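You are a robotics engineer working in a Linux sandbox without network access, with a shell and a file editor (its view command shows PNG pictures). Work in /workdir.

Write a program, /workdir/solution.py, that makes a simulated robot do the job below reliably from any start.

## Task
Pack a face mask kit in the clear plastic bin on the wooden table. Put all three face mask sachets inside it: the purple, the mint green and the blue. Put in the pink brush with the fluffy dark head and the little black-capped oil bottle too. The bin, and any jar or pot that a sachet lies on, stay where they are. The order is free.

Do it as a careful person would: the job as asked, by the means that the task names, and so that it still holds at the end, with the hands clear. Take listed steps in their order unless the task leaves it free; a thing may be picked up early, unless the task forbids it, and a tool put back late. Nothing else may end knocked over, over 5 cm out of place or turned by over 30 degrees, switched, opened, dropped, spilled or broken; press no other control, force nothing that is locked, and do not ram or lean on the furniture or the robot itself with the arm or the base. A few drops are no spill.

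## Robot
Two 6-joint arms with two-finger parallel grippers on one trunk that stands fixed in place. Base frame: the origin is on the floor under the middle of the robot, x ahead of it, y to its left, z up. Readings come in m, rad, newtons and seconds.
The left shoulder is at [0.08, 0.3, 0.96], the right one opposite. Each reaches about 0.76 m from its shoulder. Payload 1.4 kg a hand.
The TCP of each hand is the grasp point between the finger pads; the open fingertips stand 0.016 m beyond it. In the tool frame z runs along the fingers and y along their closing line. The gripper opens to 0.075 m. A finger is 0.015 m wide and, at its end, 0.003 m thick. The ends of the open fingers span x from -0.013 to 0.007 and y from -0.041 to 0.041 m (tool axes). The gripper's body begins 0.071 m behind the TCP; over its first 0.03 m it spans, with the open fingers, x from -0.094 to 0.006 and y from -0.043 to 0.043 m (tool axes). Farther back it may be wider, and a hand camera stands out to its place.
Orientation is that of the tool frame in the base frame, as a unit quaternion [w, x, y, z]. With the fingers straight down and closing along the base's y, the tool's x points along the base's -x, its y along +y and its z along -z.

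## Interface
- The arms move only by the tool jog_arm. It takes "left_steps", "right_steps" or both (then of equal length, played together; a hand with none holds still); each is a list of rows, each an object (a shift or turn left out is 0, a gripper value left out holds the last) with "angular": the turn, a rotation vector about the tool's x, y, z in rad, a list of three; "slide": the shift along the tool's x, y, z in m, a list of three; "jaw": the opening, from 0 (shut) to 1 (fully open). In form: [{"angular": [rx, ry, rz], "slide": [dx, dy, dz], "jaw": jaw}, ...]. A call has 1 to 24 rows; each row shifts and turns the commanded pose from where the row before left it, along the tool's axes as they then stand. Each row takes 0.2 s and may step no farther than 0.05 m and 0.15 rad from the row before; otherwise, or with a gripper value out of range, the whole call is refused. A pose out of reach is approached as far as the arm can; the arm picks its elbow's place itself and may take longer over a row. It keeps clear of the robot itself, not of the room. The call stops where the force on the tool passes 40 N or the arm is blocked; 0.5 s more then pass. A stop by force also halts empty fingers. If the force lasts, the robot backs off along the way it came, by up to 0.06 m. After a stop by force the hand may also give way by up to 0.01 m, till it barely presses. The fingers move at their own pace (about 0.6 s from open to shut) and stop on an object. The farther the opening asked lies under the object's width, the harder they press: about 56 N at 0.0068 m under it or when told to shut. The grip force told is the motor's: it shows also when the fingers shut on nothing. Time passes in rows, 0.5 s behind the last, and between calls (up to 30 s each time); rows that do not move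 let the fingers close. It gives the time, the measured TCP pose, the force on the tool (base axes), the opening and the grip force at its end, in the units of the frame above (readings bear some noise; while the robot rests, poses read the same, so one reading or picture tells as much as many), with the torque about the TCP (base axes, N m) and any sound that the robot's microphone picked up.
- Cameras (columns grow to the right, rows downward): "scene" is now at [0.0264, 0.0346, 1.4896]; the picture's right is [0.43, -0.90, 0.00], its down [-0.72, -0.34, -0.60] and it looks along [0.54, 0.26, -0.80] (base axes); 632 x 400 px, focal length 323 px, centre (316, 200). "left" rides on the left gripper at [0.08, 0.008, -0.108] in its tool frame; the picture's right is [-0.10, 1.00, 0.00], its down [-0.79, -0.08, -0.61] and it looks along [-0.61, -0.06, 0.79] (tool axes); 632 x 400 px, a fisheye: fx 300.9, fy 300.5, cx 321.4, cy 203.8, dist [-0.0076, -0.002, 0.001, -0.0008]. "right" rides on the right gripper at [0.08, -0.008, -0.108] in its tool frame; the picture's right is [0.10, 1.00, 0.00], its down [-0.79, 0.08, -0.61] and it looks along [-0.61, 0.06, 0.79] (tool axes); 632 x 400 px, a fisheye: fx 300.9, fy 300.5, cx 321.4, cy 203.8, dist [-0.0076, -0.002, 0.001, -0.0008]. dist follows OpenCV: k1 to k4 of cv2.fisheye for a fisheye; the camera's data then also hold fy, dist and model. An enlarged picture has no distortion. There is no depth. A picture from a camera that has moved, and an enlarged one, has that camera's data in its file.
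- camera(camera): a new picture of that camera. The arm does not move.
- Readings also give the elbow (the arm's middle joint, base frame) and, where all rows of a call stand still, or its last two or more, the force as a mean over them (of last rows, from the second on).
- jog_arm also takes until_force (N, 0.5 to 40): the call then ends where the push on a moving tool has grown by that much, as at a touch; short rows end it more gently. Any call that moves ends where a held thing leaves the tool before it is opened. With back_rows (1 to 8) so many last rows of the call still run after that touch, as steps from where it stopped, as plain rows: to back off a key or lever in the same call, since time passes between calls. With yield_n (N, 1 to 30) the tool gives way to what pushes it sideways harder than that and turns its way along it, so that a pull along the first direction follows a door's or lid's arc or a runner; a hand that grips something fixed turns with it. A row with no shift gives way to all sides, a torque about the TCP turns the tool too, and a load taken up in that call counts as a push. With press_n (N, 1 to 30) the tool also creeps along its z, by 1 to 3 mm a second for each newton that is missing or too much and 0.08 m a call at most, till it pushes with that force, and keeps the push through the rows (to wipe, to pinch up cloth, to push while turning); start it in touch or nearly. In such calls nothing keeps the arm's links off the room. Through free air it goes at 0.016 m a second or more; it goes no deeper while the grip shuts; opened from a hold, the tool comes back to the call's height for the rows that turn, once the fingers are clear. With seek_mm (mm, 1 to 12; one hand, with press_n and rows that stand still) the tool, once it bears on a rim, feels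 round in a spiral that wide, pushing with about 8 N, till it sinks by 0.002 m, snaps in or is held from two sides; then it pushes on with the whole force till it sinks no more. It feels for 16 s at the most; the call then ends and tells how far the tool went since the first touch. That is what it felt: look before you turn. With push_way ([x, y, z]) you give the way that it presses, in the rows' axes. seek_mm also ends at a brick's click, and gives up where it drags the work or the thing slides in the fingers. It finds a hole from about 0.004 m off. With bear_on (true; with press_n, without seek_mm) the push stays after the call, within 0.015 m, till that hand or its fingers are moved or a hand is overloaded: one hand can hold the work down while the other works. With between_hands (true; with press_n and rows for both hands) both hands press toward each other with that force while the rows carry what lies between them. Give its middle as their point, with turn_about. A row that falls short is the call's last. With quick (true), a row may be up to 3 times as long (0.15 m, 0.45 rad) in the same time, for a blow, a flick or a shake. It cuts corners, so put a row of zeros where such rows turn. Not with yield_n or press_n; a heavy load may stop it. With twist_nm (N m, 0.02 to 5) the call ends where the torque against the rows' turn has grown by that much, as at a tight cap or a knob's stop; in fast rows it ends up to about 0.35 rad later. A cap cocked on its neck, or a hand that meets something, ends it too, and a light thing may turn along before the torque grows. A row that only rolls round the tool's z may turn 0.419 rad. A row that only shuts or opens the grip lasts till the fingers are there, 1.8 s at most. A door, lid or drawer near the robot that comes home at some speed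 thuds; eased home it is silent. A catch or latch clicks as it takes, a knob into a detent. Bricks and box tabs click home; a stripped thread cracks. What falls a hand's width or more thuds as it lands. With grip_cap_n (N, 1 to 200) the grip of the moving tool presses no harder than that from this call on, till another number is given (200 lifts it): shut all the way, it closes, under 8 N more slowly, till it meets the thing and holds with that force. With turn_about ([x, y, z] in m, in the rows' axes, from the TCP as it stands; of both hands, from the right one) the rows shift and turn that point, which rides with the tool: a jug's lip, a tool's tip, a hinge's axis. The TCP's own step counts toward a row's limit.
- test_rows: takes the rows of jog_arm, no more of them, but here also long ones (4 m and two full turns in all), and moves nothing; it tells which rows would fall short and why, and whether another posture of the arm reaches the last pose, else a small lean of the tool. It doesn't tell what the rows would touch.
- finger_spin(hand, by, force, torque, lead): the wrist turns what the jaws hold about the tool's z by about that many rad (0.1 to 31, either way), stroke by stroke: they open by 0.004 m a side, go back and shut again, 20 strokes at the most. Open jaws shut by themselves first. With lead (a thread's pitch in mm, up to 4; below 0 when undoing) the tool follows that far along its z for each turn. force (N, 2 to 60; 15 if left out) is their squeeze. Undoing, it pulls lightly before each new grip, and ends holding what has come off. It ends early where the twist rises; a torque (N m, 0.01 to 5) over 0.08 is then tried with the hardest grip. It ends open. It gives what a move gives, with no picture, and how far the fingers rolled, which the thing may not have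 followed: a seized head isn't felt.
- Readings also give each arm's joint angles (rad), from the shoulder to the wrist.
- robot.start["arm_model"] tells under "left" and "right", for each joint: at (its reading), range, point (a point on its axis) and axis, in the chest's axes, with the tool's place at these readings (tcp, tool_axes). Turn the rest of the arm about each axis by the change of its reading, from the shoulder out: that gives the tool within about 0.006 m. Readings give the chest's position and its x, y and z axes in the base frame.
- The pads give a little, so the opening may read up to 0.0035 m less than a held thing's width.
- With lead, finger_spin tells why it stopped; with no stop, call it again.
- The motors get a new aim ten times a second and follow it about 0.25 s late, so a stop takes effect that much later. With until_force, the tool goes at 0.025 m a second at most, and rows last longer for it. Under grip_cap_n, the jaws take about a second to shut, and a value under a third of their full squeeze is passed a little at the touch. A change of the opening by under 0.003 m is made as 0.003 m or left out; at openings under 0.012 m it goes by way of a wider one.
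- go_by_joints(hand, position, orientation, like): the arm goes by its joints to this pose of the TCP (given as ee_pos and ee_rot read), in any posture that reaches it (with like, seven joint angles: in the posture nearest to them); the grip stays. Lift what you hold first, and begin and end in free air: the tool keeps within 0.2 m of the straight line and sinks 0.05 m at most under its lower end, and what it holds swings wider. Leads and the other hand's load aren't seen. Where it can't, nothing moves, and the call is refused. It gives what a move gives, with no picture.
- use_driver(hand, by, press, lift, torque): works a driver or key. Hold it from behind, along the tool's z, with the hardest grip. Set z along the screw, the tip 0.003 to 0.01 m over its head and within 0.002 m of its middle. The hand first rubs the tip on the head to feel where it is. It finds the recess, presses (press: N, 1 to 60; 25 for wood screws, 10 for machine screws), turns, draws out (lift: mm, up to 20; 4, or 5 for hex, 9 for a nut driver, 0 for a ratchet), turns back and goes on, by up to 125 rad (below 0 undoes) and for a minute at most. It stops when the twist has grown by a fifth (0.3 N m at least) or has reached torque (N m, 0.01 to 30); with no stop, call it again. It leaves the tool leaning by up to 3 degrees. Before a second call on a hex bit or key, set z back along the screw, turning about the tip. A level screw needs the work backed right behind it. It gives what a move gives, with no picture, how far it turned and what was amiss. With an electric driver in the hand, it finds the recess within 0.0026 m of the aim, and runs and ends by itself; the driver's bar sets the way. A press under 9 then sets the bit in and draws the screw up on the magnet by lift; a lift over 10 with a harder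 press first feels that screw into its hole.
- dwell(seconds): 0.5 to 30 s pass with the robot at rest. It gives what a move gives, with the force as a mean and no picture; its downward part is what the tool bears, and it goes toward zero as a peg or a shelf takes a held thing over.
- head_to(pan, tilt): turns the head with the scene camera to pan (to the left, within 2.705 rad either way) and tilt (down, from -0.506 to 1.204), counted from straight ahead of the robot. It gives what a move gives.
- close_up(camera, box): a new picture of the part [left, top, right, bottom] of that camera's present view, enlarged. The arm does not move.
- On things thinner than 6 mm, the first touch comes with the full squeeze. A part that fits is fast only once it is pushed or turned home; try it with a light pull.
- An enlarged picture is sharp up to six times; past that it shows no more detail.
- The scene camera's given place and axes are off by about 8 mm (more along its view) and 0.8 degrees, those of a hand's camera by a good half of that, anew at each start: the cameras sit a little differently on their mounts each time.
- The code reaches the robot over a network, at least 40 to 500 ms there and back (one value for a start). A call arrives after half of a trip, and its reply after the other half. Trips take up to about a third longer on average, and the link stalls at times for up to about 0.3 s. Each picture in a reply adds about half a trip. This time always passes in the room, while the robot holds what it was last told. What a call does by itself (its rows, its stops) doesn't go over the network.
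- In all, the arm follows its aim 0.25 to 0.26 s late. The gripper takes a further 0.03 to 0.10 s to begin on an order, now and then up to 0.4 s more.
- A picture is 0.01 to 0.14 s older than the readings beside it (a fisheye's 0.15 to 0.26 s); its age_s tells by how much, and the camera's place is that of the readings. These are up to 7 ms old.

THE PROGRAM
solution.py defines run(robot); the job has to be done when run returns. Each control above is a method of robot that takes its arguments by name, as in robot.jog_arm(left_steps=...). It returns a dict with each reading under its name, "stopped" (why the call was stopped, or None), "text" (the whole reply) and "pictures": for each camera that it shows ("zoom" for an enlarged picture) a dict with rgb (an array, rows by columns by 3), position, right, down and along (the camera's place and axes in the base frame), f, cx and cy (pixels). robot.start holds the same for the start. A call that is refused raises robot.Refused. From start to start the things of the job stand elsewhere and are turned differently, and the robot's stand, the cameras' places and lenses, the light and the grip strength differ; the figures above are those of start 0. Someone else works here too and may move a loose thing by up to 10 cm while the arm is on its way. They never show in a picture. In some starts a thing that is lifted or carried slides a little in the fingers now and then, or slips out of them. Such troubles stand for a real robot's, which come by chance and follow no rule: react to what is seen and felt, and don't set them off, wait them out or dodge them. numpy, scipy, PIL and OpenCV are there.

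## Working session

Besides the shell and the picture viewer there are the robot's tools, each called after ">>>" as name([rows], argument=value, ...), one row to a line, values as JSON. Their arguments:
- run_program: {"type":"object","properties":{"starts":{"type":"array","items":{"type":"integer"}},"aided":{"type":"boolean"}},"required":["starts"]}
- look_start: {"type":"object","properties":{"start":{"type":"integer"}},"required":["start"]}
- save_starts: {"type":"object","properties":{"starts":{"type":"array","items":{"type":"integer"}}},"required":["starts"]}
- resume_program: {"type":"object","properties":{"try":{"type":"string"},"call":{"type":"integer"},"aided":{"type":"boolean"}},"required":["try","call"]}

Start 0 reads:
clock: 0.0
left_ee_pos: [0.3969, 0.3009, 0.8845]
left_ee_rot: [0.0, 0.0, 1.0, -0.003]
left_contact_force: [-0.1, 0.4, -0.7]
left_torque: [0.02, -0.01, 0.04]
left_finger_gap: 0.075
left_grip_force: 0.0
left_joint angles: [-0.005, 0.466, 0.0, 1.63, 1.045, 1.566, -0.005]
left_elbow: [0.199, 0.3009, 1.1958]
right_ee_pos: [0.3967, -0.3004, 0.884]
right_ee_rot: [-0.001, -0.001, 1.0, 0.003]
right_contact_force: [0.1, 1.0, -0.9]
right_torque: [-0.02, -0.01, 0.01]
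right_finger_gap: 0.075
right_grip_force: 0.1
right_joint angles: [-0.003, 0.468, 0.0, 1.628, 1.045, 1.564, -0.005]
right_elbow: [0.199, -0.3012, 1.1961]
chest position: [0.0, -0.0, 0.9598]
chest axes: [[1.0, 0.0, 0.0], [0.0, 1.0, 0.0], [0.0, 0.0, 1.0]]
head pan, tilt: [0.445, 0.929]
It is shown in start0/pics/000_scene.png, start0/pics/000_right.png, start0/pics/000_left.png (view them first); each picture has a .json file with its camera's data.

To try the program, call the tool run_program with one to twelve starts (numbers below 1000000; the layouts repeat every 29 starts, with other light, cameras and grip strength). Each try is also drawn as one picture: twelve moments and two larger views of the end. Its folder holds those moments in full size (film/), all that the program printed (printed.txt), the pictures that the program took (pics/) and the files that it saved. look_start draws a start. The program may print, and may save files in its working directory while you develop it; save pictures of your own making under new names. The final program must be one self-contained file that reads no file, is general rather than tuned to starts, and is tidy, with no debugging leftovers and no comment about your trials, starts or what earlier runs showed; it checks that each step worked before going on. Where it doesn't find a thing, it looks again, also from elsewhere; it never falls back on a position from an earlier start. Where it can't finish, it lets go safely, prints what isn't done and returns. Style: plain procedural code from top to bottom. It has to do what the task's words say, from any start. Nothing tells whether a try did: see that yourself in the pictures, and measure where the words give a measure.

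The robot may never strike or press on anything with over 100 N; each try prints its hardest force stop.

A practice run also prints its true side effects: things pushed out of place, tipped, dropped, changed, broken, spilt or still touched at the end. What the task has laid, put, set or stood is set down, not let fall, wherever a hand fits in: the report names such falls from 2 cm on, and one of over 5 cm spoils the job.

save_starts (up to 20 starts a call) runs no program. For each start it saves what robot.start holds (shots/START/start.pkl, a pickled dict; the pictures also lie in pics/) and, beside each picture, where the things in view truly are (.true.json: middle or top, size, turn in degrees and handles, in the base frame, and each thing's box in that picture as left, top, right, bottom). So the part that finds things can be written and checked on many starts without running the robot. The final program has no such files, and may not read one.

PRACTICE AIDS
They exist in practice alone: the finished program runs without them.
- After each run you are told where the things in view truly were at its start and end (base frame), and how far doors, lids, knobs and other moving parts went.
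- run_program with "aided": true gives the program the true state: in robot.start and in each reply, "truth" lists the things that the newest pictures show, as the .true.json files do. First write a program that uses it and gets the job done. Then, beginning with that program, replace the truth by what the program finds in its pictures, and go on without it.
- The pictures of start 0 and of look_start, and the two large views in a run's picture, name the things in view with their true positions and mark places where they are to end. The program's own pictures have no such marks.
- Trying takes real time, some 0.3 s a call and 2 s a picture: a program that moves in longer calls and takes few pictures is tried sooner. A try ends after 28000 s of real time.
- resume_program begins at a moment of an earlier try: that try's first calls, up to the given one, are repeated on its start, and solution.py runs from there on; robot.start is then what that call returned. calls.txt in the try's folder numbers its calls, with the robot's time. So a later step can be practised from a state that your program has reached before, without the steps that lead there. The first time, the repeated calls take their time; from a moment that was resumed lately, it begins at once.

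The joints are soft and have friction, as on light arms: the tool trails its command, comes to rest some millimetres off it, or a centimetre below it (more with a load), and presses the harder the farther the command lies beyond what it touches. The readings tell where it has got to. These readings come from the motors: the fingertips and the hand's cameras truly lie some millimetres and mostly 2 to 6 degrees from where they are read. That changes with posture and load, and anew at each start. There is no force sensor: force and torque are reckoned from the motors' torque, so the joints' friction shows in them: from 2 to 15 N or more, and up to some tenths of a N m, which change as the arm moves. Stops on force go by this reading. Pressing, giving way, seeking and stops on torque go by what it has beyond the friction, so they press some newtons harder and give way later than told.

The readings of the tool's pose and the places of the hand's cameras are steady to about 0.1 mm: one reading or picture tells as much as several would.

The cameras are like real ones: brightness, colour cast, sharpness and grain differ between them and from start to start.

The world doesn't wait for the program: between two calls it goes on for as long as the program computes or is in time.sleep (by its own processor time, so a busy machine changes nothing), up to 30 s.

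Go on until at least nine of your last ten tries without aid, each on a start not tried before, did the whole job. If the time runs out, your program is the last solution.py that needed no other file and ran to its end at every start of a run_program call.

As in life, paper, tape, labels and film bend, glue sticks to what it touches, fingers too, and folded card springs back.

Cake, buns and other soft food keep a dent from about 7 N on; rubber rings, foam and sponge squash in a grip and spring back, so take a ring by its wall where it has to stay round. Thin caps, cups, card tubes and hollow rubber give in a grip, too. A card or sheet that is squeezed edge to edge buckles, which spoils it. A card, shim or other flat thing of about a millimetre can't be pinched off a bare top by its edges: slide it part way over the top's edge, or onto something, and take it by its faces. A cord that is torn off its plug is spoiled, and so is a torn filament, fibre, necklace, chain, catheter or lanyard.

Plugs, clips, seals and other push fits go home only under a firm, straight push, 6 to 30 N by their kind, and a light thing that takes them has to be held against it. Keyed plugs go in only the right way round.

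```bash
cd /workdir; ls -laR . | head -50; cat start0/pics/*.json; nproc; free -g; python3 -c "import sys, numpy, scipy, cv2, PIL; print(sys.version, numpy.__version__, scipy.__version__, cv2.__version__)"; pip list 2>/dev/null
```

```text
.:
total 16
drwxr-xr-x  4 agent agent 4096 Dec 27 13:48 .
drwxr-xr-x 22 root  root  4096 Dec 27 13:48 ..
drwxr-xr-x  2 agent agent 4096 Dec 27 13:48 pics
drwxr-xr-x  3 agent agent 4096 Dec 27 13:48 start0

./pics:
total 8
drwxr-xr-x 2 agent agent 4096 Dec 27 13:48 .
drwxr-xr-x 4 agent agent 4096 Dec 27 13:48 ..

./start0:
total 12
drwxr-xr-x 3 agent agent 4096 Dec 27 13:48 .
drwxr-xr-x 4 agent agent 4096 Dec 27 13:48 ..
drwxr-xr-x 2 agent agent 4096 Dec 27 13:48 pics

./start0/pics:
total 892
drwxr-xr-x 2 agent agent   4096 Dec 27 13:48 .
drwxr-xr-x 3 agent agent   4096 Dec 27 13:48 ..
-rw-r--r-- 1 agent agent    273 Jan  1  1970 000_left.json
-rw-r--r-- 1 agent agent 284633 Jan  1  1970 000_left.png
-rw-r--r-- 1 agent agent    271 Jan  1  1970 000_right.json
-rw-r--r-- 1 agent agent 277148 Jan  1  1970 000_right.png
-rw-r--r-- 1 agent agent    197 Jan  1  1970 000_scene.json
-rw-r--r-- 1 agent agent 324806 Jan  1  1970 000_scene.png
{"position": [0.3162, 0.3097, 0.9922], "right": [0.098, 0.9951, -0.0073], "down": [0.7863, -0.0729, 0.6135], "along": [0.61, -0.0659, -0.7897], "f": 300.9, "cx": 321.4, "cy": 203.8, "fy": 300.5, "dist": [-0.0076, -0.002, 0.001, -0.0008], "model": "fisheye", "age_s": 0.198}{"position": [0.3175, -0.3092, 0.9917], "right": [-0.0995, 0.995, 0.006], "down": [0.7877, 0.075, 0.6115], "along": [0.6079, 0.0656, -0.7912], "f": 300.9, "cx": 321.4, "cy": 203.8, "fy": 300.5, "dist": [-0.0076, -0.002, 0.001, -0.0008], "model": "fisheye", "age_s": 0.23}{"position": [0.0264, 0.0346, 1.4896], "right": [0.431, -0.9024, 0.0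], "down": [-0.7222, -0.3449, -0.5996], "along": [0.5411, 0.2584, -0.8003], "f": 322.6, "cx": 316.0, "cy": 200.0, "age_s": 0.088}2
               total        used        free      shared  buff/cache   available
Mem:               3           0           3           0           0           3
Swap:              0           0           0
3.13.15 (main, Aug  5 2026, 12:25:43) [GCC 15.3.0] 2.3.5 1.16.1 4.12.0
```

View /workdir/start0/pics/000_scene.png

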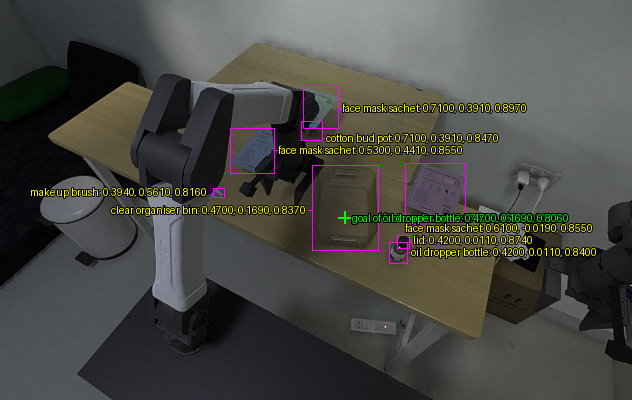

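View /workdir/start0/pics/000_left.png

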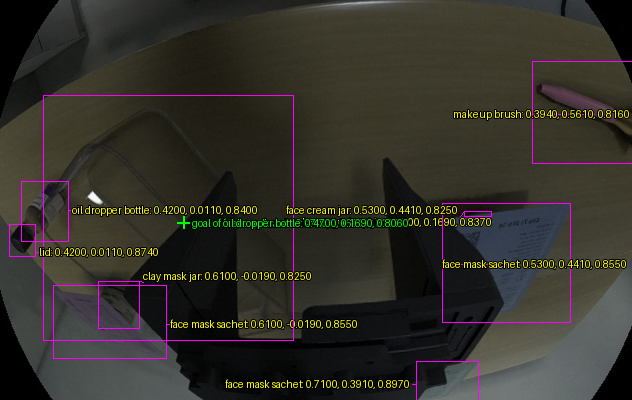

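View /workdir/start0/pics/000_right.png

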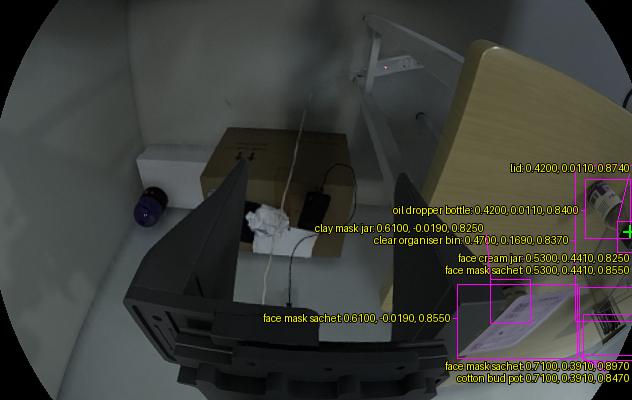

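>>> save_starts(starts=[0,1,2,3,4,5,6,7,8,9,10,11,12,13,14,15,16,17,18,19])

```text
shots/0: start.pkl, pics/000_scene.true.json, pics/000_right.true.json, pics/000_left.true.json
shots/1: start.pkl, pics/000_scene.true.json, pics/000_right.true.json, pics/000_left.true.json
shots/2: start.pkl, pics/000_scene.true.json, pics/000_right.true.json, pics/000_left.true.json
shots/3: start.pkl, pics/000_scene.true.json, pics/000_right.true.json, pics/000_left.true.json
shots/4: start.pkl, pics/000_scene.true.json, pics/000_right.true.json, pics/000_left.true.json
shots/5: start.pkl, pics/000_scene.true.json, pics/000_right.true.json, pics/000_left.true.json
shots/6: start.pkl, pics/000_scene.true.json, pics/000_right.true.json, pics/000_left.true.json
shots/7: start.pkl, pics/000_scene.true.json, pics/000_right.true.json, pics/000_left.true.json
shots/8: start.pkl, pics/000_scene.true.json, pics/000_right.true.json, pics/000_left.true.json
shots/9: start.pkl, pics/000_scene.true.json, pics/000_right.true.json, pics/000_left.true.json
shots/10: start.pkl, pics/000_scene.true.json, pics/000_right.true.json, pics/000_left.true.json
shots/11: start.pkl, pics/000_scene.true.json, pics/000_right.true.json, pics/000_left.true.json
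shots/12: start.pkl, pics/000_scene.true.json, pics/000_right.true.json, pics/000_left.true.json
shots/13: start.pkl, pics/000_scene.true.json, pics/000_right.true.json, pics/000_left.true.json
shots/14: start.pkl, pics/000_scene.true.json, pics/000_right.true.json, pics/000_left.true.json
shots/15: start.pkl, pics/000_scene.true.json, pics/000_right.true.json, pics/000_left.true.json
shots/16: start.pkl, pics/000_scene.true.json, pics/000_right.true.json, pics/000_left.true.json
shots/17: start.pkl, pics/000_scene.true.json, pics/000_right.true.json, pics/000_left.true.json
shots/18: start.pkl, pics/000_scene.true.json, pics/000_right.true.json, pics/000_left.true.json
shots/19: start.pkl, pics/000_scene.true.json, pics/000_right.true.json, pics/000_left.true.json
```

```bash
cd /workdir; ls shots/0 shots/0/pics; cat shots/0/pics/000_scene.true.json; echo; cat shots/0/pics/000_left.true.json; python3 -c "
import pickle
d=pickle.load(open('shots/0/start.pkl','rb'))
for k,v in d.items():
    if k=='pictures':
        for c,p in v.items(): print(c,{a:(b if a!='rgb' else b.shape) for a,b in p.items()})
    else: print(k,':',repr(v))
"
```

```text
shots/0:
pics
start.pkl

shots/0/pics:
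000_left.json
000_left.png
000_left.true.json
000_right.json
000_right.png
000_right.true.json
000_scene.json
000_scene.png
000_scene.true.json
{"time_s": 0.0, "things": [{"name": "face mask sachet", "centre": [0.61, -0.019, 0.855], "size": [0.115, 0.158, 0.005], "yaw": -90.0, "tilt": 0, "foot_top_z": [0.853, 0.858], "box": [405, 163, 465, 222]}, {"name": "clear organiser bin", "centre": [0.47, 0.169, 0.837], "size": [0.146, 0.206, 0.075], "yaw": -68.0, "tilt": 0, "foot_top_z": [0.8, 0.875], "box": [312, 165, 378, 250]}, {"name": "face mask sachet", "centre": [0.71, 0.391, 0.897], "size": [0.115, 0.158, 0.005], "yaw": -90.0, "tilt": 0, "foot_top_z": [0.895, 0.9], "box": [303, 87, 338, 128]}, {"name": "face mask sachet", "centre": [0.53, 0.441, 0.855], "size": [0.115, 0.158, 0.005], "yaw": -90.0, "tilt": 0, "foot_top_z": [0.853, 0.858], "box": [230, 128, 274, 173]}, {"name": "makeup brush", "centre": [0.394, 0.561, 0.816], "size": [0.173, 0.031, 0.031], "yaw": 80.0, "tilt": 0, "foot_top_z": [0.8, 0.831], "box": [213, 188, 224, 197]}, {"name": "oil dropper bottle", "centre": [0.42, 0.011, 0.84], "size": [0.032, 0.032, 0.08], "yaw": -90.0, "tilt": 0, "foot_top_z": [0.8, 0.88], "box": [389, 242, 407, 263]}, {"name": "face cream jar", "centre": [0.53, 0.441, 0.825], "size": [0.064, 0.064, 0.049], "yaw": -90.0, "tilt": 0, "foot_top_z": [0.8, 0.849]}, {"name": "lid", "centre": [0.42, 0.011, 0.874], "size": [0.024, 0.024, 0.018], "yaw": -90.0, "tilt": 0, "foot_top_z": [0.865, 0.883], "box": [397, 235, 409, 248]}, {"name": "cotton bud pot", "centre": [0.71, 0.391, 0.847], "size": [0.074, 0.074, 0.095], "yaw": -90.0, "tilt": 0, "foot_top_z": [0.8, 0.895], "box": [301, 121, 322, 140]}, {"name": "clay mask jar", "centre": [0.61, -0.019, 0.825], "size": [0.064, 0.064, 0.049], "yaw":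 -90.0, "tilt": 0, "foot_top_z": [0.8, 0.849]}]}
{"time_s": 0.0, "things": [{"name": "face mask sachet", "centre": [0.61, -0.019, 0.855], "size": [0.115, 0.158, 0.005], "yaw": -90.0, "tilt": 0, "foot_top_z": [0.853, 0.858], "box": [53, 285, 166, 358]}, {"name": "clear organiser bin", "centre": [0.47, 0.169, 0.837], "size": [0.146, 0.206, 0.075], "yaw": -68.0, "tilt": 0, "foot_top_z": [0.8, 0.875], "box": [43, 95, 293, 340]}, {"name": "face mask sachet", "centre": [0.71, 0.391, 0.897], "size": [0.115, 0.158, 0.005], "yaw": -90.0, "tilt": 0, "foot_top_z": [0.895, 0.9], "box": [416, 361, 478, 402]}, {"name": "face mask sachet", "centre": [0.53, 0.441, 0.855], "size": [0.115, 0.158, 0.005], "yaw": -90.0, "tilt": 0, "foot_top_z": [0.853, 0.858], "box": [442, 203, 570, 322]}, {"name": "makeup brush", "centre": [0.394, 0.561, 0.816], "size": [0.173, 0.031, 0.031], "yaw": 80.0, "tilt": 0, "foot_top_z": [0.8, 0.831], "box": [532, 61, 657, 163]}, {"name": "oil dropper bottle", "centre": [0.42, 0.011, 0.84], "size": [0.032, 0.032, 0.08], "yaw": -90.0, "tilt": 0, "foot_top_z": [0.8, 0.88], "box": [21, 181, 68, 241]}, {"name": "face cream jar", "centre": [0.53, 0.441, 0.825], "size": [0.064, 0.064, 0.049], "yaw": -90.0, "tilt": 0, "foot_top_z": [0.8, 0.849], "box": [464, 211, 491, 216]}, {"name": "lid", "centre": [0.42, 0.011, 0.874], "size": [0.024, 0.024, 0.018], "yaw": -90.0, "tilt": 0, "foot_top_z": [0.865, 0.883], "box": [9, 224, 35, 256]}, {"name": "cotton bud pot", "centre": [0.71, 0.391, 0.847], "size": [0.074, 0.074, 0.095], "yaw": -90.0, "tilt": 0, "foot_top_z": [0.8, 0.895]}, {"name": "clay mask jar", "centre": [0.61, -0.019, 0.825], "size": [0.064, 0.064, 0.049], "yaw": -90.0, "tilt": 0, "foot_top_z": [0.8, 0.849], "box": [98, 281, 139, 328]}]}stopped : None
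text : 'clock: 0.0\nleft_ee_pos: [0.3969, 0.3009, 0.8845]\nleft_ee_rot: [0.0, 0.0, 1.0, -0.003]\nleft_contact_force: [-0.1, 0.4, -0.7]\nleft_torque: [0.02, -0.01, 0.04]\nleft_finger_gap: 0.075\nleft_grip_force: 0.0\nleft_joint angles: [-0.005, 0.466, 0.0, 1.63, 1.045, 1.566, -0.005]\nleft_elbow: [0.199, 0.3009, 1.1958]\nright_ee_pos: [0.3967, -0.3004, 0.884]\nright_ee_rot: [-0.001, -0.001, 1.0, 0.003]\nright_contact_force: [0.1, 1.0, -0.9]\nright_torque: [-0.02, -0.01, 0.01]\nright_finger_gap: 0.075\nright_grip_force: 0.1\nright_joint angles: [-0.003, 0.468, 0.0, 1.628, 1.045, 1.564, -0.005]\nright_elbow: [0.199, -0.3012, 1.1961]\nchest position: [0.0, -0.0, 0.9598]\nchest axes: [[1.0, 0.0, 0.0], [0.0, 1.0, 0.0], [0.0, 0.0, 1.0]]\nhead pan, tilt: [0.445, 0.929]'
clock : 0.0
left_ee_pos : [0.3969, 0.3009, 0.8845]
left_ee_rot : [0.0, 0.0, 1.0, -0.003]
left_contact_force : [-0.1, 0.4, -0.7]
left_torque : [0.02, -0.01, 0.04]
left_finger_gap : 0.075
left_grip_force : 0.0
left_joint angles : [-0.005, 0.466, 0.0, 1.63, 1.045, 1.566, -0.005]
left_elbow : [0.199, 0.3009, 1.1958]
right_ee_pos : [0.3967, -0.3004, 0.884]
right_ee_rot : [-0.001, -0.001, 1.0, 0.003]
right_contact_force : [0.1, 1.0, -0.9]
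right_torque : [-0.02, -0.01, 0.01]
right_finger_gap : 0.075
right_grip_force : 0.1
right_joint angles : [-0.003, 0.468, 0.0, 1.628, 1.045, 1.564, -0.005]
right_elbow : [0.199, -0.3012, 1.1961]
chest position : [0.0, -0.0, 0.9598]
chest axes : [[1.0, 0.0, 0.0], [0.0, 1.0, 0.0], [0.0, 0.0, 1.0]]
head pan, tilt : [0.445, 0.929]
scene {'position': array([0.0264, 0.0346, 1.4896]), 'right': array([ 0.431 , -0.9024,  0.    ]), 'down': array([-0.7222, -0.3449, -0.5996]), 'along': array([ 0.5411,  0.2584, -0.8003]), 'f': 322.6, 'cx': 316.0, 'cy': 200.0, 'age_s': 0.088, 'rgb': (400, 632, 3)}
right {'position': array([ 0.3175, -0.3092,  0.9917]), 'right': array([-0.0995,  0.995 ,  0.006 ]), 'down': array([0.7877, 0.075 , 0.6115]), 'along': array([ 0.6079,  0.0656, -0.7912]), 'f': 300.9, 'cx': 321.4, 'cy': 203.8, 'fy': 300.5, 'dist': array([-0.0076, -0.002 ,  0.001 , -0.0008]), 'model': 'fisheye', 'age_s': 0.23, 'rgb': (400, 632, 3)}
left {'position': array([0.3162, 0.3097, 0.9922]), 'right': array([ 0.098 ,  0.9951, -0.0073]), 'down': array([ 0.7863, -0.0729,  0.6135]), 'along': array([ 0.61  , -0.0659, -0.7897]), 'f': 300.9, 'cx': 321.4, 'cy': 203.8, 'fy': 300.5, 'dist': array([-0.0076, -0.002 ,  0.001 , -0.0008]), 'model': 'fisheye', 'age_s': 0.198, 'rgb': (400, 632, 3)}
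arm_model : {'left': {'at': [-0.00471, 0.466, 0.0, 1.63014, 1.04493, 1.56486, -0.00541], 'range': [[-2.58309, 3.01942], [-1.53589, 2.05949], [0.0, 0.0], [0.03491, 3.05433], [-1.53589, 1.53589], [0.03491, 3.10669], [-2.05949, 2.05949]], 'point': [[0.06, 0.3, -0.0409], [0.08, 0.3001, 0.0], [0.08, 0.3001, 0.0], [0.1986, 0.3006, 0.2358], [0.4407, 0.3017, 0.1649], [0.4802, 0.302, 0.0909], [0.4407, 0.3016, 0.0556]], 'axis': [[0.0, 0.0, -1.0], [-0.0046, 1.0, 0.0], [0.0, 0.0, 0.0], [-0.0046, 1.0, 0.0], [-0.0046, 1.0, 0.0], [1.0, 0.0046, 0.0005], [-0.0006, 0.0059, 1.0]], 'slides': [False, False, False, False, False, False, False], 'tcp': [0.3968, 0.3008, -0.0754], 'tool_axes': [[-1.0, 0.0008, -0.0006], [0.0008, 1.0, -0.0059], [0.0006, -0.0059, -1.0]]}, 'right': {'at': [-0.00384, 0.46827, 0.0, 1.62909, 1.04615, 1.56294, -0.00576], 'range': [[-2.58309, 3.01942], [-1.53589, 2.05949], [0.0, 0.0], [0.03491, 3.05433], [-1.53589, 1.53589], [0.03491, 3.10669], [-2.05949, 2.05949]], 'point': [[0.06, -0.3, -0.0409], [0.08, -0.3001, 0.0], [0.08, -0.3001, 0.0], [0.1992, -0.3005, 0.2356], [0.4411, -0.3015, 0.1643], [0.4805, -0.3016, 0.0902], [0.4409, -0.3012, 0.055]], 'axis': [[0.0, 0.0, 1.0], [0.0039, 1.0, 0.0], [0.0, 0.0, 0.0], [0.0039, 1.0, 0.0], [0.0039, 1.0, 0.0], [-1.0, 0.0039, 0.0021], [-0.0021, 0.0078, -1.0]], 'slides': [False, False, False, False, False, False, False], 'tcp': [0.3966, -0.3003, -0.0759], 'tool_axes': [[-1.0, -0.0018, 0.0021], [-0.0018, 1.0, 0.0078], [-0.0021, 0.0078, -1.0]]}}
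```

>>> save_starts(starts=[20,21,22,23,24,25,26,27,28,29,30,31])

```text
shots/20: start.pkl, pics/000_scene.true.json, pics/000_right.true.json, pics/000_left.true.json
shots/21: start.pkl, pics/000_scene.true.json, pics/000_right.true.json, pics/000_left.true.json
shots/22: start.pkl, pics/000_scene.true.json, pics/000_right.true.json, pics/000_left.true.json
shots/23: start.pkl, pics/000_scene.true.json, pics/000_right.true.json, pics/000_left.true.json
shots/24: start.pkl, pics/000_scene.true.json, pics/000_right.true.json, pics/000_left.true.json
shots/25: start.pkl, pics/000_scene.true.json, pics/000_right.true.json, pics/000_left.true.json
shots/26: start.pkl, pics/000_scene.true.json, pics/000_right.true.json, pics/000_left.true.json
shots/27: start.pkl, pics/000_scene.true.json, pics/000_right.true.json, pics/000_left.true.json
shots/28: start.pkl, pics/000_scene.true.json, pics/000_right.true.json, pics/000_left.true.json
shots/29: start.pkl, pics/000_scene.true.json, pics/000_right.true.json, pics/000_left.true.json
shots/30: start.pkl, pics/000_scene.true.json, pics/000_right.true.json, pics/000_left.true.json
shots/31: start.pkl, pics/000_scene.true.json, pics/000_right.true.json, pics/000_left.true.json
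```

```bash
cd /workdir; cat > summ.py <<'E'
import json,pickle,glob,sys
for s in range(32):
    things={}
    try: d=pickle.load(open(f'shots/{s}/start.pkl','rb'))
    except: continue
    for c in ['scene','left','right']:
        for t in json.load(open(f'shots/{s}/pics/000_{c}.true.json'))['things']:
            things[(t['name'],tuple(t['centre']))]=t
    print('---',s,d['left_ee_pos'],d['right_ee_pos'],d['chest position'],d['head pan, tilt'],d['pictures']['scene']['f'],d['pictures']['scene']['position'])
    for k in sorted(things):
        t=things[k]; print('   ',t['name'],t['centre'],t['size'],t['yaw'],t['tilt'],t['foot_top_z'])
E
python3 summ.py | head -150
```

```text
--- 0 [0.3969, 0.3009, 0.8845] [0.3967, -0.3004, 0.884] [0.0, -0.0, 0.9598] [0.445, 0.929] 322.6 [0.0264 0.0346 1.4896]
    clay mask jar [0.61, -0.019, 0.825] [0.064, 0.064, 0.049] -90.0 0 [0.8, 0.849]
    clear organiser bin [0.47, 0.169, 0.837] [0.146, 0.206, 0.075] -68.0 0 [0.8, 0.875]
    cotton bud pot [0.71, 0.391, 0.847] [0.074, 0.074, 0.095] -90.0 0 [0.8, 0.895]
    face cream jar [0.53, 0.441, 0.825] [0.064, 0.064, 0.049] -90.0 0 [0.8, 0.849]
    face mask sachet [0.53, 0.441, 0.855] [0.115, 0.158, 0.005] -90.0 0 [0.853, 0.858]
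    face mask sachet [0.61, -0.019, 0.855] [0.115, 0.158, 0.005] -90.0 0 [0.853, 0.858]
    face mask sachet [0.71, 0.391, 0.897] [0.115, 0.158, 0.005] -90.0 0 [0.895, 0.9]
    lid [0.42, 0.011, 0.874] [0.024, 0.024, 0.018] -90.0 0 [0.865, 0.883]
    makeup brush [0.394, 0.561, 0.816] [0.173, 0.031, 0.031] 80.0 0 [0.8, 0.831]
    oil dropper bottle [0.42, 0.011, 0.84] [0.032, 0.032, 0.08] -90.0 0 [0.8, 0.88]
--- 1 [0.3961, 0.2998, 0.8873] [0.3939, -0.2987, 0.8844] [0.0001, 0.0001, 0.96] [0.463, 0.949] 313.7 [0.0246 0.0351 1.4878]
    clay mask jar [0.61, -0.039, 0.825] [0.064, 0.064, 0.049] -90.0 0 [0.8, 0.849]
    clear organiser bin [0.627, 0.15, 0.837] [0.146, 0.206, 0.075] -3.0 0 [0.8, 0.875]
    cotton bud pot [0.71, 0.371, 0.847] [0.074, 0.074, 0.095] -90.0 0 [0.8, 0.895]
    face cream jar [0.53, 0.421, 0.825] [0.064, 0.064, 0.049] -90.0 0 [0.8, 0.849]
    face mask sachet [0.53, 0.421, 0.855] [0.115, 0.158, 0.005] -90.0 0 [0.853, 0.858]
    face mask sachet [0.61, -0.039, 0.855] [0.115, 0.158, 0.005] -90.0 0 [0.853, 0.858]
    face mask sachet [0.71, 0.371, 0.897] [0.115, 0.158, 0.005] -90.0 0 [0.895, 0.9]
    lid [0.42, -0.009, 0.874] [0.024, 0.024, 0.018] -90.0 0 [0.865, 0.883]
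    lid [0.53, 0.421, 0.848] [0.072, 0.072, 0.01] -90.0 0 [0.843, 0.853]
    makeup brush [0.408, 0.496, 0.816] [0.173, 0.031, 0.031] -60.0 0 [0.8, 0.831]
    oil dropper bottle [0.42, -0.009, 0.84] [0.032, 0.032, 0.08] -90.0 0 [0.8, 0.88]
--- 2 [0.3947, 0.3003, 0.8903] [0.3968, -0.2993, 0.8845] [-0.0, 0.0001, 0.96] [0.056, 0.871] 237.1 [0.0377 0.0047 1.4943]
    clay mask jar [0.56, -0.234, 0.825] [0.064, 0.064, 0.049] -90.0 0 [0.8, 0.849]
    clear organiser bin [0.395, -0.036, 0.837] [0.146, 0.206, 0.075] -94.0 0 [0.8, 0.875]
    cotton bud pot [0.66, 0.176, 0.847] [0.074, 0.074, 0.095] -90.0 0 [0.8, 0.895]
    face cream jar [0.48, 0.226, 0.825] [0.064, 0.064, 0.049] -90.0 0 [0.8, 0.849]
    face mask sachet [0.48, 0.226, 0.855] [0.115, 0.158, 0.005] -90.0 0 [0.853, 0.858]
    face mask sachet [0.56, -0.234, 0.855] [0.115, 0.158, 0.005] -90.0 0 [0.853, 0.858]
    face mask sachet [0.66, 0.176, 0.897] [0.115, 0.158, 0.005] -90.0 0 [0.895, 0.9]
    lid [0.37, -0.204, 0.874] [0.024, 0.024, 0.018] -90.0 0 [0.865, 0.883]
    lid [0.48, 0.226, 0.848] [0.072, 0.072, 0.01] -90.0 0 [0.843, 0.853]
    lid [0.56, -0.234, 0.848] [0.072, 0.072, 0.01] -90.0 0 [0.843, 0.853]
    makeup brush [0.358, 0.131, 0.816] [0.173, 0.031, 0.031] -178.0 0 [0.8, 0.831]
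    oil dropper bottle [0.37, -0.204, 0.84] [0.032, 0.032, 0.08] -90.0 0 [0.8, 0.88]
--- 3 [0.3978, 0.2979, 0.8858] [0.398, -0.2975, 0.8842] [0.0, -0.0001, 0.9601] [0.129, 0.778] 274.0 [0.0423 0.0114 1.5022]
    clay mask jar [0.66, -0.049, 0.825] [0.064, 0.064, 0.049] -90.0 0 [0.8, 0.849]
    clear organiser bin [0.541, 0.164, 0.837] [0.146, 0.206, 0.075] -160.0 0 [0.8, 0.875]
    cotton bud pot [0.76, 0.361, 0.847] [0.074, 0.074, 0.095] -90.0 0 [0.8, 0.895]
    face cream jar [0.58, 0.411, 0.825] [0.064, 0.064, 0.049] -90.0 0 [0.8, 0.849]
    face mask sachet [0.58, 0.411, 0.855] [0.115, 0.158, 0.005] -90.0 0 [0.853, 0.858]
    face mask sachet [0.66, -0.049, 0.855] [0.115, 0.158, 0.005] -90.0 0 [0.853, 0.858]
    face mask sachet [0.76, 0.361, 0.897] [0.115, 0.158, 0.005] -90.0 0 [0.895, 0.9]
    lid [0.47, -0.019, 0.874] [0.024, 0.024, 0.018] -90.0 0 [0.865, 0.883]
    lid [0.58, 0.411, 0.848] [0.072, 0.072, 0.01] -90.0 0 [0.843, 0.853]
    makeup brush [0.464, 0.383, 0.816] [0.173, 0.031, 0.031] 124.0 0 [0.8, 0.831]
    oil dropper bottle [0.47, -0.019, 0.84] [0.032, 0.032, 0.08] -90.0 0 [0.8, 0.88]
--- 4 [0.395, 0.3011, 0.8884] [0.397, -0.2995, 0.8842] [-0.0001, -0.0001, 0.96] [0.414, 1.038] 262.4 [0.0204 0.0291 1.4812]
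    clay mask jar [0.562, -0.18, 0.825] [0.064, 0.064, 0.049] -90.0 0 [0.8, 0.849]
    clear organiser bin [0.538, 0.021, 0.837] [0.146, 0.206, 0.075] 167.0 0 [0.8, 0.875]
    cotton bud pot [0.662, 0.23, 0.848] [0.074, 0.074, 0.095] -90.0 0 [0.8, 0.895]
    face cream jar [0.482, 0.28, 0.825] [0.064, 0.064, 0.049] -90.0 0 [0.8, 0.849]
    face mask sachet [0.482, 0.28, 0.855] [0.115, 0.158, 0.005] -90.0 0 [0.853, 0.858]
    face mask sachet [0.562, -0.18, 0.855] [0.115, 0.158, 0.005] -90.0 0 [0.853, 0.858]
    face mask sachet [0.662, 0.23, 0.897] [0.115, 0.158, 0.005] -90.0 0 [0.895, 0.9]
    lid [0.372, -0.15, 0.874] [0.024, 0.024, 0.018] -90.0 0 [0.865, 0.883]
    lid [0.482, 0.28, 0.848] [0.072, 0.072, 0.01] -90.0 0 [0.843, 0.853]
    lid [0.562, -0.18, 0.848] [0.072, 0.072, 0.01] -90.0 0 [0.843, 0.853]
    makeup brush [0.389, 0.259, 0.816] [0.173, 0.031, 0.031] 77.0 0 [0.8, 0.831]
    oil dropper bottle [0.372, -0.15, 0.84] [0.032, 0.032, 0.08] -90.0 0 [0.8, 0.88]
--- 5 [0.3963, 0.3029, 0.8873] [0.3975, -0.3033, 0.8845] [-0.0, -0.0, 0.9599] [0.497, 0.841] 290.0 [0.0292 0.0409 1.4967]
    clay mask jar [0.61, -0.038, 0.825] [0.064, 0.064, 0.049] -90.0 0 [0.8, 0.849]
    clear organiser bin [0.538, 0.151, 0.837] [0.146, 0.206, 0.075] 56.0 0 [0.8, 0.875]
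    cotton bud pot [0.71, 0.372, 0.847] [0.074, 0.074, 0.095] -90.0 0 [0.8, 0.895]
    face cream jar [0.53, 0.422, 0.825] [0.064, 0.064, 0.049] -90.0 0 [0.8, 0.849]
    face mask sachet [0.53, 0.422, 0.855] [0.115, 0.158, 0.005] -90.0 0 [0.853, 0.858]
    face mask sachet [0.61, -0.038, 0.855] [0.115, 0.158, 0.005] -90.0 0 [0.853, 0.858]
    face mask sachet [0.71, 0.372, 0.897] [0.115, 0.158, 0.005] -90.0 0 [0.895, 0.9]
    lid [0.42, -0.008, 0.874] [0.024, 0.024, 0.018] -90.0 0 [0.865, 0.883]
    lid [0.53, 0.422, 0.848] [0.072, 0.072, 0.01] -90.0 0 [0.843, 0.853]
    makeup brush [0.44, 0.304, 0.816] [0.173, 0.031, 0.031] 180.0 0 [0.8, 0.831]
    oil dropper bottle [0.42, -0.008, 0.84] [0.032, 0.032, 0.08] -90.0 0 [0.8, 0.88]
--- 6 [0.3979, 0.3001, 0.8845] [0.3968, -0.3024, 0.8844] [0.0, -0.0, 0.9602] [0.038, 1.018] 278.8 [0.028  0.0028 1.4827]
    clay mask jar [0.61, -0.148, 0.825] [0.064, 0.064, 0.049] -90.0 0 [0.8, 0.849]
    clear organiser bin [0.461, 0.042, 0.837] [0.146, 0.206, 0.075] -69.0 0 [0.8, 0.875]
    cotton bud pot [0.71, 0.262, 0.847] [0.074, 0.074, 0.095] -90.0 0 [0.8, 0.895]
    face cream jar [0.53, 0.312, 0.825] [0.064, 0.064, 0.049] -90.0 0 [0.8, 0.849]
    face mask sachet [0.53, 0.312, 0.855] [0.115, 0.158, 0.005] -90.0 0 [0.853, 0.858]
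    face mask sachet [0.61, -0.148, 0.855] [0.115, 0.158, 0.005] -90.0 0 [0.853, 0.858]
    face mask sachet [0.71, 0.262, 0.897] [0.115, 0.158, 0.005] -90.0 0 [0.895, 0.9]
    lid [0.42, -0.118, 0.874] [0.024, 0.024, 0.018] -90.0 0 [0.865, 0.883]
    lid [0.53, 0.312, 0.848] [0.072, 0.072, 0.01] -90.0 0 [0.843, 0.853]
    lid [0.61, -0.148, 0.848] [0.072, 0.072, 0.01] -90.0 0 [0.843, 0.853]
    makeup brush [0.401, 0.329, 0.816] [0.173, 0.031, 0.031] 72.0 0 [0.8, 0.831]
    oil dropper bottle [0.42, -0.118, 0.84] [0.032, 0.032, 0.08] -90.0 0 [0.8, 0.88]
--- 7 [0.3982, 0.3014, 0.8867] [0.3973, -0.2996, 0.8853] [0.0, 0.0002, 0.9599] [0.449, 0.918] 257.7 [0.0268 0.0351 1.4903]
    clay mask jar [0.56, -0.033, 0.825] [0.064, 0.064, 0.049] -90.0 0 [0.8, 0.849]
    clear organiser bin [0.385, 0.154, 0.837] [0.146, 0.206, 0.075] -75.0 0 [0.8, 0.875]
    cotton bud pot [0.66, 0.377, 0.847] [0.074, 0.074, 0.095] -90.0 0 [0.8, 0.895]
    face mask sachet [0.48, 0.427, 0.855] [0.115, 0.158, 0.005] -90.0 0 [0.853, 0.858]
    face mask sachet [0.56, -0.033, 0.855] [0.115, 0.158, 0.005] -90.0 0 [0.853, 0.858]
    face mask sachet [0.66, 0.377, 0.897] [0.115, 0.158, 0.005] -90.0 0 [0.895, 0.9]
    lid [0.37, -0.003, 0.874] [0.024, 0.024, 0.018] -90.0 0 [0.865, 0.883]
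    makeup brush [0.362, 0.464, 0.816] [0.173, 0.031, 0.031] -85.0 0 [0.8, 0.831]
    oil dropper bottle [0.37, -0.003, 0.84] [0.032, 0.032, 0.08] -90.0 0 [0.8, 0.88]
--- 8 [0.3983, 0.3008, 0.8844] [0.3967, -0.299, 0.8841] [0.0, 0.0001, 0.9601] [0.316, 0.75] 267.4 [0.04   0.0281 1.5048]
    clay mask jar [0.61, -0.01, 0.825] [0.064, 0.064, 0.049] -90.0 0 [0.8, 0.849]
    clear organiser bin [0.572, 0.168, 0.837] [0.146, 0.206, 0.075] 82.0 0 [0.8, 0.875]
    cotton bud pot [0.71, 0.4, 0.847] [0.074, 0.074, 0.095] -90.0 0 [0.8, 0.895]
    face cream jar [0.53, 0.45, 0.825] [0.064, 0.064, 0.049] -90.0 0 [0.8, 0.849]
    face mask sachet [0.53, 0.45, 0.855] [0.115, 0.158, 0.005] -90.0 0 [0.853, 0.858]
    face mask sachet [0.61, -0.01, 0.855] [0.115, 0.158, 0.005] -90.0 0 [0.853, 0.858]
    face mask sachet [0.71, 0.4, 0.897] [0.115, 0.158, 0.005] -90.0 0 [0.895, 0.9]
    lid [0.42, 0.02, 0.874] [0.024, 0.024, 0.018] -90.0 0 [0.865, 0.883]
    makeup brush [0.388, 0.387, 0.816] [0.173, 0.031, 0.031] 160.0 0 [0.8, 0.831]
    oil dropper bottle [0.42, 0.02, 0.84] [0.032, 0.032, 0.08] -90.0 0 [0.8, 0.88]
--- 9 [0.397, 0.2996, 0.8859] [0.3935, -0.2992, 0.8845] [0.0001, 0.0001, 0.96] [0.173, 0.899] 249.1 [0.035  0.0141 1.492 ]
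    clay mask jar [0.61, 0.008, 0.825] [0.064, 0.064, 0.049] -90.0 0 [0.8, 0.849]
    clear organiser bin [0.596, 0.214, 0.837] [0.146, 0.206, 0.075] -115.0 0 [0.8, 0.875]
    cotton bud pot [0.71, 0.418, 0.847] [0.074, 0.074, 0.095] -90.0 0 [0.8, 0.895]
    face cream jar [0.53, 0.468, 0.825] [0.064, 0.064, 0.049] -90.0 0 [0.8, 0.849]
    face mask sachet [0.53, 0.468, 0.855] [0.115, 0.158, 0.005] -90.0 0 [0.853, 0.858]
    face mask sachet [0.61, 0.008, 0.855] [0.115, 0.158, 0.005] -90.0 0 [0.853, 0.858]
    face mask sachet [0.71, 0.418, 0.897] [0.115, 0.158, 0.005] -90.0 0 [0.895, 0.9]
    lid [0.42, 0.038, 0.874] [0.024, 0.024, 0.018] -90.0 0 [0.865, 0.883]
    makeup brush [0.432, 0.463, 0.816] [0.173, 0.031, 0.031] 91.0 0 [0.8, 0.831]
    oil dropper bottle [0.42, 0.038, 0.84] [0.032, 0.032, 0.08] -90.0 0 [0.8, 0.88]
--- 10 [0.3934, 0.3028, 0.8887] [0.3976, -0.3013, 0.8846] [-0.0001, -0.0001, 0.96] [0.035, 0.881] 289.4 [0.0372 0.003  1.4933]
    clay mask jar [0.619, -0.18, 0.825] [0.064, 0.064, 0.049] -90.0 0 [0.8, 0.849]
    clear organiser bin [0.481, 0.03, 0.837] [0.146, 0.206, 0.075] 118.0 0 [0.8, 0.875]
    cotton bud pot [0.719, 0.23, 0.848] [0.074, 0.074, 0.095] -90.0 0 [0.8, 0.895]
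    face cream jar [0.539, 0.28, 0.825] [0.064, 0.064, 0.049] -90.0 0 [0.8, 0.849]
    face mask sachet [0.539, 0.28, 0.855] [0.115, 0.158, 0.005] -90.0 0 [0.853, 0.858]
    face mask sachet [0.619, -0.18, 0.855] [0.115, 0.158, 0.005] -90.0 0 [0.853, 0.858]
    face mask sachet [0.719, 0.23, 0.897] [0.115, 0.158, 0.005] -90.0 0 [0.895, 0.9]
    lid [0.429, -0.15, 0.874] [0.024, 0.024, 0.018] -90.0 0 [0.865, 0.883]
    lid [0.539, 0.28, 0.848] [0.072, 0.072, 0.01] -90.0 0 [0.843, 0.853]
    lid [0.619, -0.18, 0.848] [0.072, 0.072, 0.01] -90.0 0 [0.843, 0.853]
    makeup brush [0.445, 0.348, 0.816] [0.173, 0.031, 0.031] 102.0 0 [0.8, 0.831]
    oil dropper bottle [0.429, -0.15, 0.84] [0.032, 0.032, 0.08] -90.0 0 [0.8, 0.88]
--- 11 [0.3114, 0.2989, 0.894] [0.3985, -0.3001, 0.8855] [0.0001, -0.0, 0.9602] [0.215, 0.88] 323.5 [0.0354 0.0178 1.4936]
    clay mask jar [0.66, -0.018, 0.825] [0.064, 0.064, 0.049] -90.0 0 [0.8, 0.849]
    clear organiser bin [0.469, 0.212, 0.837] [0.146, 0.206, 0.075] 176.0 0 [0.8, 0.875]
    face cream jar [0.58, 0.442, 0.825] [0.064, 0.064, 0.049] -90.0 0 [0.8, 0.849]
    face mask sachet [0.58, 0.442, 0.855] [0.115, 0.158, 0.005] -90.0 0 [0.853, 0.858]
    face mask sachet [0.66, -0.018, 0.855] [0.115, 0.158, 0.005] -90.0 0 [0.853, 0.858]
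    face mask sachet [0.76, 0.392, 0.897] [0.115, 0.158, 0.005] -90.0 0 [0.895, 0.9]
    lid [0.47, 0.012, 0.874] [0.024, 0.024, 0.018] -90.0 0 [0.865, 0.883]
    lid [0.58, 0.442, 0.848] [0.072, 0.072, 0.01] -90.0 0 [0.843, 0.853]
    makeup brush [0.478, 0.461, 0.816] [0.173, 0.031, 0.031] -68.0 0 [0.8, 0.831]
    oil dropper bottle [0.47, 0.012, 0.84] [0.032, 0.032, 0.08] -90.0 0 [0.8, 0.88]
--- 12 [0.3963, 0.3006, 0.8855] [0.399, -0.3034, 0.8846] [0.0001, 0.0, 0.9601] [-0.026, 0.897] 264.5 [ 0.0362 -0.0022  1.4922]
    clay mask jar [0.555, -0.23, 0.825] [0.064, 0.064, 0.049] -90.0 0 [0.8, 0.849]
    clear organiser bin [0.503, 0.049, 0.837] [0.146, 0.206, 0.075] 0.0 0 [0.8, 0.875]
    cotton bud pot [0.655, 0.18, 0.848] [0.074, 0.074, 0.095] -90.0 0 [0.8, 0.895]
    face cream jar [0.475, 0.23, 0.825] [0.064, 0.064, 0.049] -90.0 0 [0.8, 0.849]
    face mask sachet [0.475, 0.23, 0.855] [0.115, 0.158, 0.005] -90.0 0 [0.853, 0.858]
    face mask sachet [0.555, -0.23, 0.855] [0.115, 0.158, 0.005] -90.0 0 [0.853, 0.858]
    face mask sachet [0.655, 0.18, 0.897] [0.115, 0.158, 0.005] -90.0 0 [0.895, 0.9]Traceback (most recent call last):
  File "/workdir/summ.py", line 11, in <module>
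    t=things[k]; print('   ',t['name'],t['centre'],t['size'],t['yaw'],t['tilt'],t['foot_top_z'])
                 ~~~~~^^^^^^^^^^^^^^^^^^^^^^^^^^^^^^^^^^^^^^^^^^^^^^^^^^^^^^^^^^^^^^^^^^^^^^^^^^
BrokenPipeError: [Errno 32] Broken pipe
```

```bash
cd /workdir; cat > summ.py <<'E'
import json,pickle,glob,sys
import numpy as np
names=set()
for s in range(32):
    things={}
    d=pickle.load(open(f'shots/{s}/start.pkl','rb'))
    for c in ['scene','left','right']:
        for t in json.load(open(f'shots/{s}/pics/000_{c}.true.json'))['things']:
            things[(t['name'],tuple(t['centre']))]=t; names.add(t['name'])
    o=f"{s:2d} f{d['pictures']['scene']['f']:.0f} L{d['left_ee_pos'][0]:.2f},{d['left_ee_pos'][1]:.2f},{d['left_ee_pos'][2]:.2f} R{d['right_ee_pos'][0]:.2f},{d['right_ee_pos'][2]:.2f}"
    for k in sorted(things):
        t=things[k]
        if t['name'] in('lid','clay mask jar','face cream jar','cotton bud pot'): continue
        o+=f" | {t['name'].split()[-1][:3]} {t['centre'][0]:.2f},{t['centre'][1]:.2f}"+(f",{t['centre'][2]:.3f}" if 'sach' in t['name'] else '')+(f" y{t['yaw']:.0f}" if t['yaw']!=-90 else '')
    print(o)
print(names)
E
python3 summ.py
python3 - <<'E'
import pickle,numpy as np
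from PIL import Image
for g in range(2):
  ims=[pickle.load(open(f'/workdir/shots/{s}/start.pkl','rb'))['pictures']['scene']['rgb'] for s in range(g*12,g*12+12)]
  Image.fromarray(np.vstack([np.hstack(ims[i*3:i*3+3]) for i in range(4)])).save(f'/workdir/m{g}.png')
E
```

```text
 0 f323 L0.40,0.30,0.88 R0.40,0.88 | bin 0.47,0.17 y-68 | sac 0.53,0.44,0.855 | sac 0.61,-0.02,0.855 | sac 0.71,0.39,0.897 | bru 0.39,0.56 y80 | bot 0.42,0.01
 1 f314 L0.40,0.30,0.89 R0.39,0.88 | bin 0.63,0.15 y-3 | sac 0.53,0.42,0.855 | sac 0.61,-0.04,0.855 | sac 0.71,0.37,0.897 | bru 0.41,0.50 y-60 | bot 0.42,-0.01
 2 f237 L0.39,0.30,0.89 R0.40,0.88 | bin 0.40,-0.04 y-94 | sac 0.48,0.23,0.855 | sac 0.56,-0.23,0.855 | sac 0.66,0.18,0.897 | bru 0.36,0.13 y-178 | bot 0.37,-0.20
 3 f274 L0.40,0.30,0.89 R0.40,0.88 | bin 0.54,0.16 y-160 | sac 0.58,0.41,0.855 | sac 0.66,-0.05,0.855 | sac 0.76,0.36,0.897 | bru 0.46,0.38 y124 | bot 0.47,-0.02
 4 f262 L0.40,0.30,0.89 R0.40,0.88 | bin 0.54,0.02 y167 | sac 0.48,0.28,0.855 | sac 0.56,-0.18,0.855 | sac 0.66,0.23,0.897 | bru 0.39,0.26 y77 | bot 0.37,-0.15
 5 f290 L0.40,0.30,0.89 R0.40,0.88 | bin 0.54,0.15 y56 | sac 0.53,0.42,0.855 | sac 0.61,-0.04,0.855 | sac 0.71,0.37,0.897 | bru 0.44,0.30 y180 | bot 0.42,-0.01
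 6 f279 L0.40,0.30,0.88 R0.40,0.88 | bin 0.46,0.04 y-69 | sac 0.53,0.31,0.855 | sac 0.61,-0.15,0.855 | sac 0.71,0.26,0.897 | bru 0.40,0.33 y72 | bot 0.42,-0.12
 7 f258 L0.40,0.30,0.89 R0.40,0.89 | bin 0.39,0.15 y-75 | sac 0.48,0.43,0.855 | sac 0.56,-0.03,0.855 | sac 0.66,0.38,0.897 | bru 0.36,0.46 y-85 | bot 0.37,-0.00
 8 f267 L0.40,0.30,0.88 R0.40,0.88 | bin 0.57,0.17 y82 | sac 0.53,0.45,0.855 | sac 0.61,-0.01,0.855 | sac 0.71,0.40,0.897 | bru 0.39,0.39 y160 | bot 0.42,0.02
 9 f249 L0.40,0.30,0.89 R0.39,0.88 | bin 0.60,0.21 y-115 | sac 0.53,0.47,0.855 | sac 0.61,0.01,0.855 | sac 0.71,0.42,0.897 | bru 0.43,0.46 y91 | bot 0.42,0.04
10 f289 L0.39,0.30,0.89 R0.40,0.88 | bin 0.48,0.03 y118 | sac 0.54,0.28,0.855 | sac 0.62,-0.18,0.855 | sac 0.72,0.23,0.897 | bru 0.45,0.35 y102 | bot 0.43,-0.15
11 f324 L0.31,0.30,0.89 R0.40,0.89 | bin 0.47,0.21 y176 | sac 0.58,0.44,0.855 | sac 0.66,-0.02,0.855 | sac 0.76,0.39,0.897 | bru 0.48,0.46 y-68 | bot 0.47,0.01
12 f264 L0.40,0.30,0.89 R0.40,0.88 | bin 0.50,0.05 y0 | sac 0.47,0.23,0.855 | sac 0.56,-0.23,0.855 | sac 0.66,0.18,0.897 | bru 0.40,0.32 y-5 | bot 0.36,-0.20
13 f319 L0.40,0.30,0.89 R0.40,0.88 | bin 0.60,0.18 y-21 | sac 0.53,0.44,0.855 | sac 0.61,-0.02,0.855 | sac 0.71,0.39,0.897 | bru 0.40,0.37 y-50 | bot 0.42,0.01
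14 f240 L0.40,0.30,0.89 R0.40,0.88 | bin 0.61,0.20 y172 | sac 0.53,0.44,0.855 | sac 0.61,-0.02,0.855 | sac 0.71,0.39,0.897 | bru 0.36,0.55 y-82 | bot 0.42,0.01
15 f326 L0.40,0.30,0.89 R0.40,0.88 | bin 0.53,0.20 y171 | sac 0.53,0.41,0.855 | sac 0.61,-0.05,0.855 | sac 0.71,0.36,0.897 | bru 0.45,0.53 y-2 | bot 0.42,-0.02
16 f277 L0.40,0.30,0.89 R0.40,0.88 | bin 0.39,0.07 y-178 | sac 0.53,0.36,0.855 | sac 0.61,-0.10,0.855 | sac 0.71,0.31,0.897 | bru 0.36,0.33 y-82 | bot 0.42,-0.07
17 f266 L0.40,0.30,0.89 R0.40,0.88 | bin 0.36,0.08 y-85 | sac 0.48,0.31,0.855 | sac 0.56,-0.15,0.855 | sac 0.66,0.26,0.897 | bru 0.38,0.32 y-98 | bot 0.37,-0.12
18 f306 L0.40,0.30,0.89 R0.40,0.89 | bin 0.49,0.14 y148 | sac 0.53,0.38,0.855 | sac 0.61,-0.08,0.855 | sac 0.71,0.33,0.897 | bru 0.45,0.42 y88 | bot 0.42,-0.05
19 f243 L0.40,0.30,0.89 R0.40,0.88 | bin 0.58,-0.05 y-109 | sac 0.58,0.18,0.855 | sac 0.66,-0.28,0.855 | sac 0.76,0.13,0.897 | bru 0.44,0.23 y-175 | bot 0.47,-0.25
20 f326 L0.40,0.30,0.89 R0.40,0.88 | bin 0.55,0.23 y-69 | sac 0.53,0.48,0.855 | sac 0.61,0.02,0.855 | sac 0.71,0.43,0.897 | bru 0.38,0.41 y147 | bot 0.42,0.05
21 f236 L0.40,0.30,0.89 R0.40,0.88 | bin 0.47,0.08 y116 | sac 0.53,0.31,0.855 | sac 0.61,-0.15,0.855 | sac 0.71,0.26,0.897 | bru 0.43,0.38 y-87 | bot 0.42,-0.12
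22 f276 L0.40,0.30,0.89 R0.40,0.88 | bin 0.53,0.19 y-71 | sac 0.53,0.45,0.855 | sac 0.61,-0.01,0.855 | sac 0.71,0.40,0.897 | bru 0.38,0.54 y20 | bot 0.42,0.02
23 f271 L0.40,0.30,0.89 R0.40,0.88 | bin 0.57,0.15 y-162 | sac 0.53,0.39,0.855 | sac 0.61,-0.07,0.855 | sac 0.71,0.34,0.897 | bru 0.36,0.41 y-100 | bot 0.42,-0.04
24 f308 L0.40,0.30,0.89 R0.40,0.89 | bin 0.46,0.05 y141 | sac 0.53,0.29,0.855 | sac 0.61,-0.17,0.855 | sac 0.71,0.24,0.897 | bru 0.39,0.34 y19 | bot 0.42,-0.14
25 f282 L0.40,0.30,0.88 R0.40,0.88 | bin 0.55,-0.01 y23 | sac 0.48,0.23,0.855 | sac 0.56,-0.23,0.855 | sac 0.66,0.18,0.897 | bru 0.35,0.23 y-85 | bot 0.37,-0.20
26 f243 L0.40,0.30,0.89 R0.39,0.89 | bin 0.55,0.32 y-5 | sac 0.53,0.50,0.855 | sac 0.61,0.04,0.855 | sac 0.71,0.45,0.897 | bru 0.41,0.47 y84 | bot 0.42,0.07
27 f278 L0.40,0.30,0.88 R0.40,0.88 | bin 0.59,0.15 y156 | sac 0.53,0.42,0.855 | sac 0.61,-0.04,0.855 | sac 0.71,0.37,0.897 | bru 0.38,0.48 y-155 | bot 0.42,-0.01
28 f248 L0.39,0.30,0.89 R0.40,0.88 | bin 0.40,0.24 y151 | sac 0.53,0.45,0.855 | sac 0.61,-0.01,0.855 | sac 0.71,0.40,0.897 | bru 0.38,0.59 y18 | bot 0.42,0.02
29 f276 L0.40,0.30,0.88 R0.40,0.88 | bin 0.47,0.17 y-68 | sac 0.53,0.44,0.855 | sac 0.61,-0.02,0.855 | sac 0.71,0.39,0.897 | bru 0.39,0.56 y80 | bot 0.42,0.01
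30 f307 L0.40,0.30,0.89 R0.39,0.88 | bin 0.63,0.15 y-3 | sac 0.53,0.42,0.855 | sac 0.61,-0.04,0.855 | sac 0.71,0.37,0.897 | bru 0.41,0.50 y-60 | bot 0.42,-0.01
31 f253 L0.39,0.30,0.89 R0.40,0.88 | bin 0.40,-0.04 y-94 | sac 0.48,0.23,0.855 | sac 0.56,-0.23,0.855 | sac 0.66,0.18,0.897 | bru 0.36,0.13 y-178 | bot 0.37,-0.20
{'makeup brush', 'clear organiser bin', 'clay mask jar', 'cotton bud pot', 'face cream jar', 'lid', 'face mask sachet', 'oil dropper bottle'}
```

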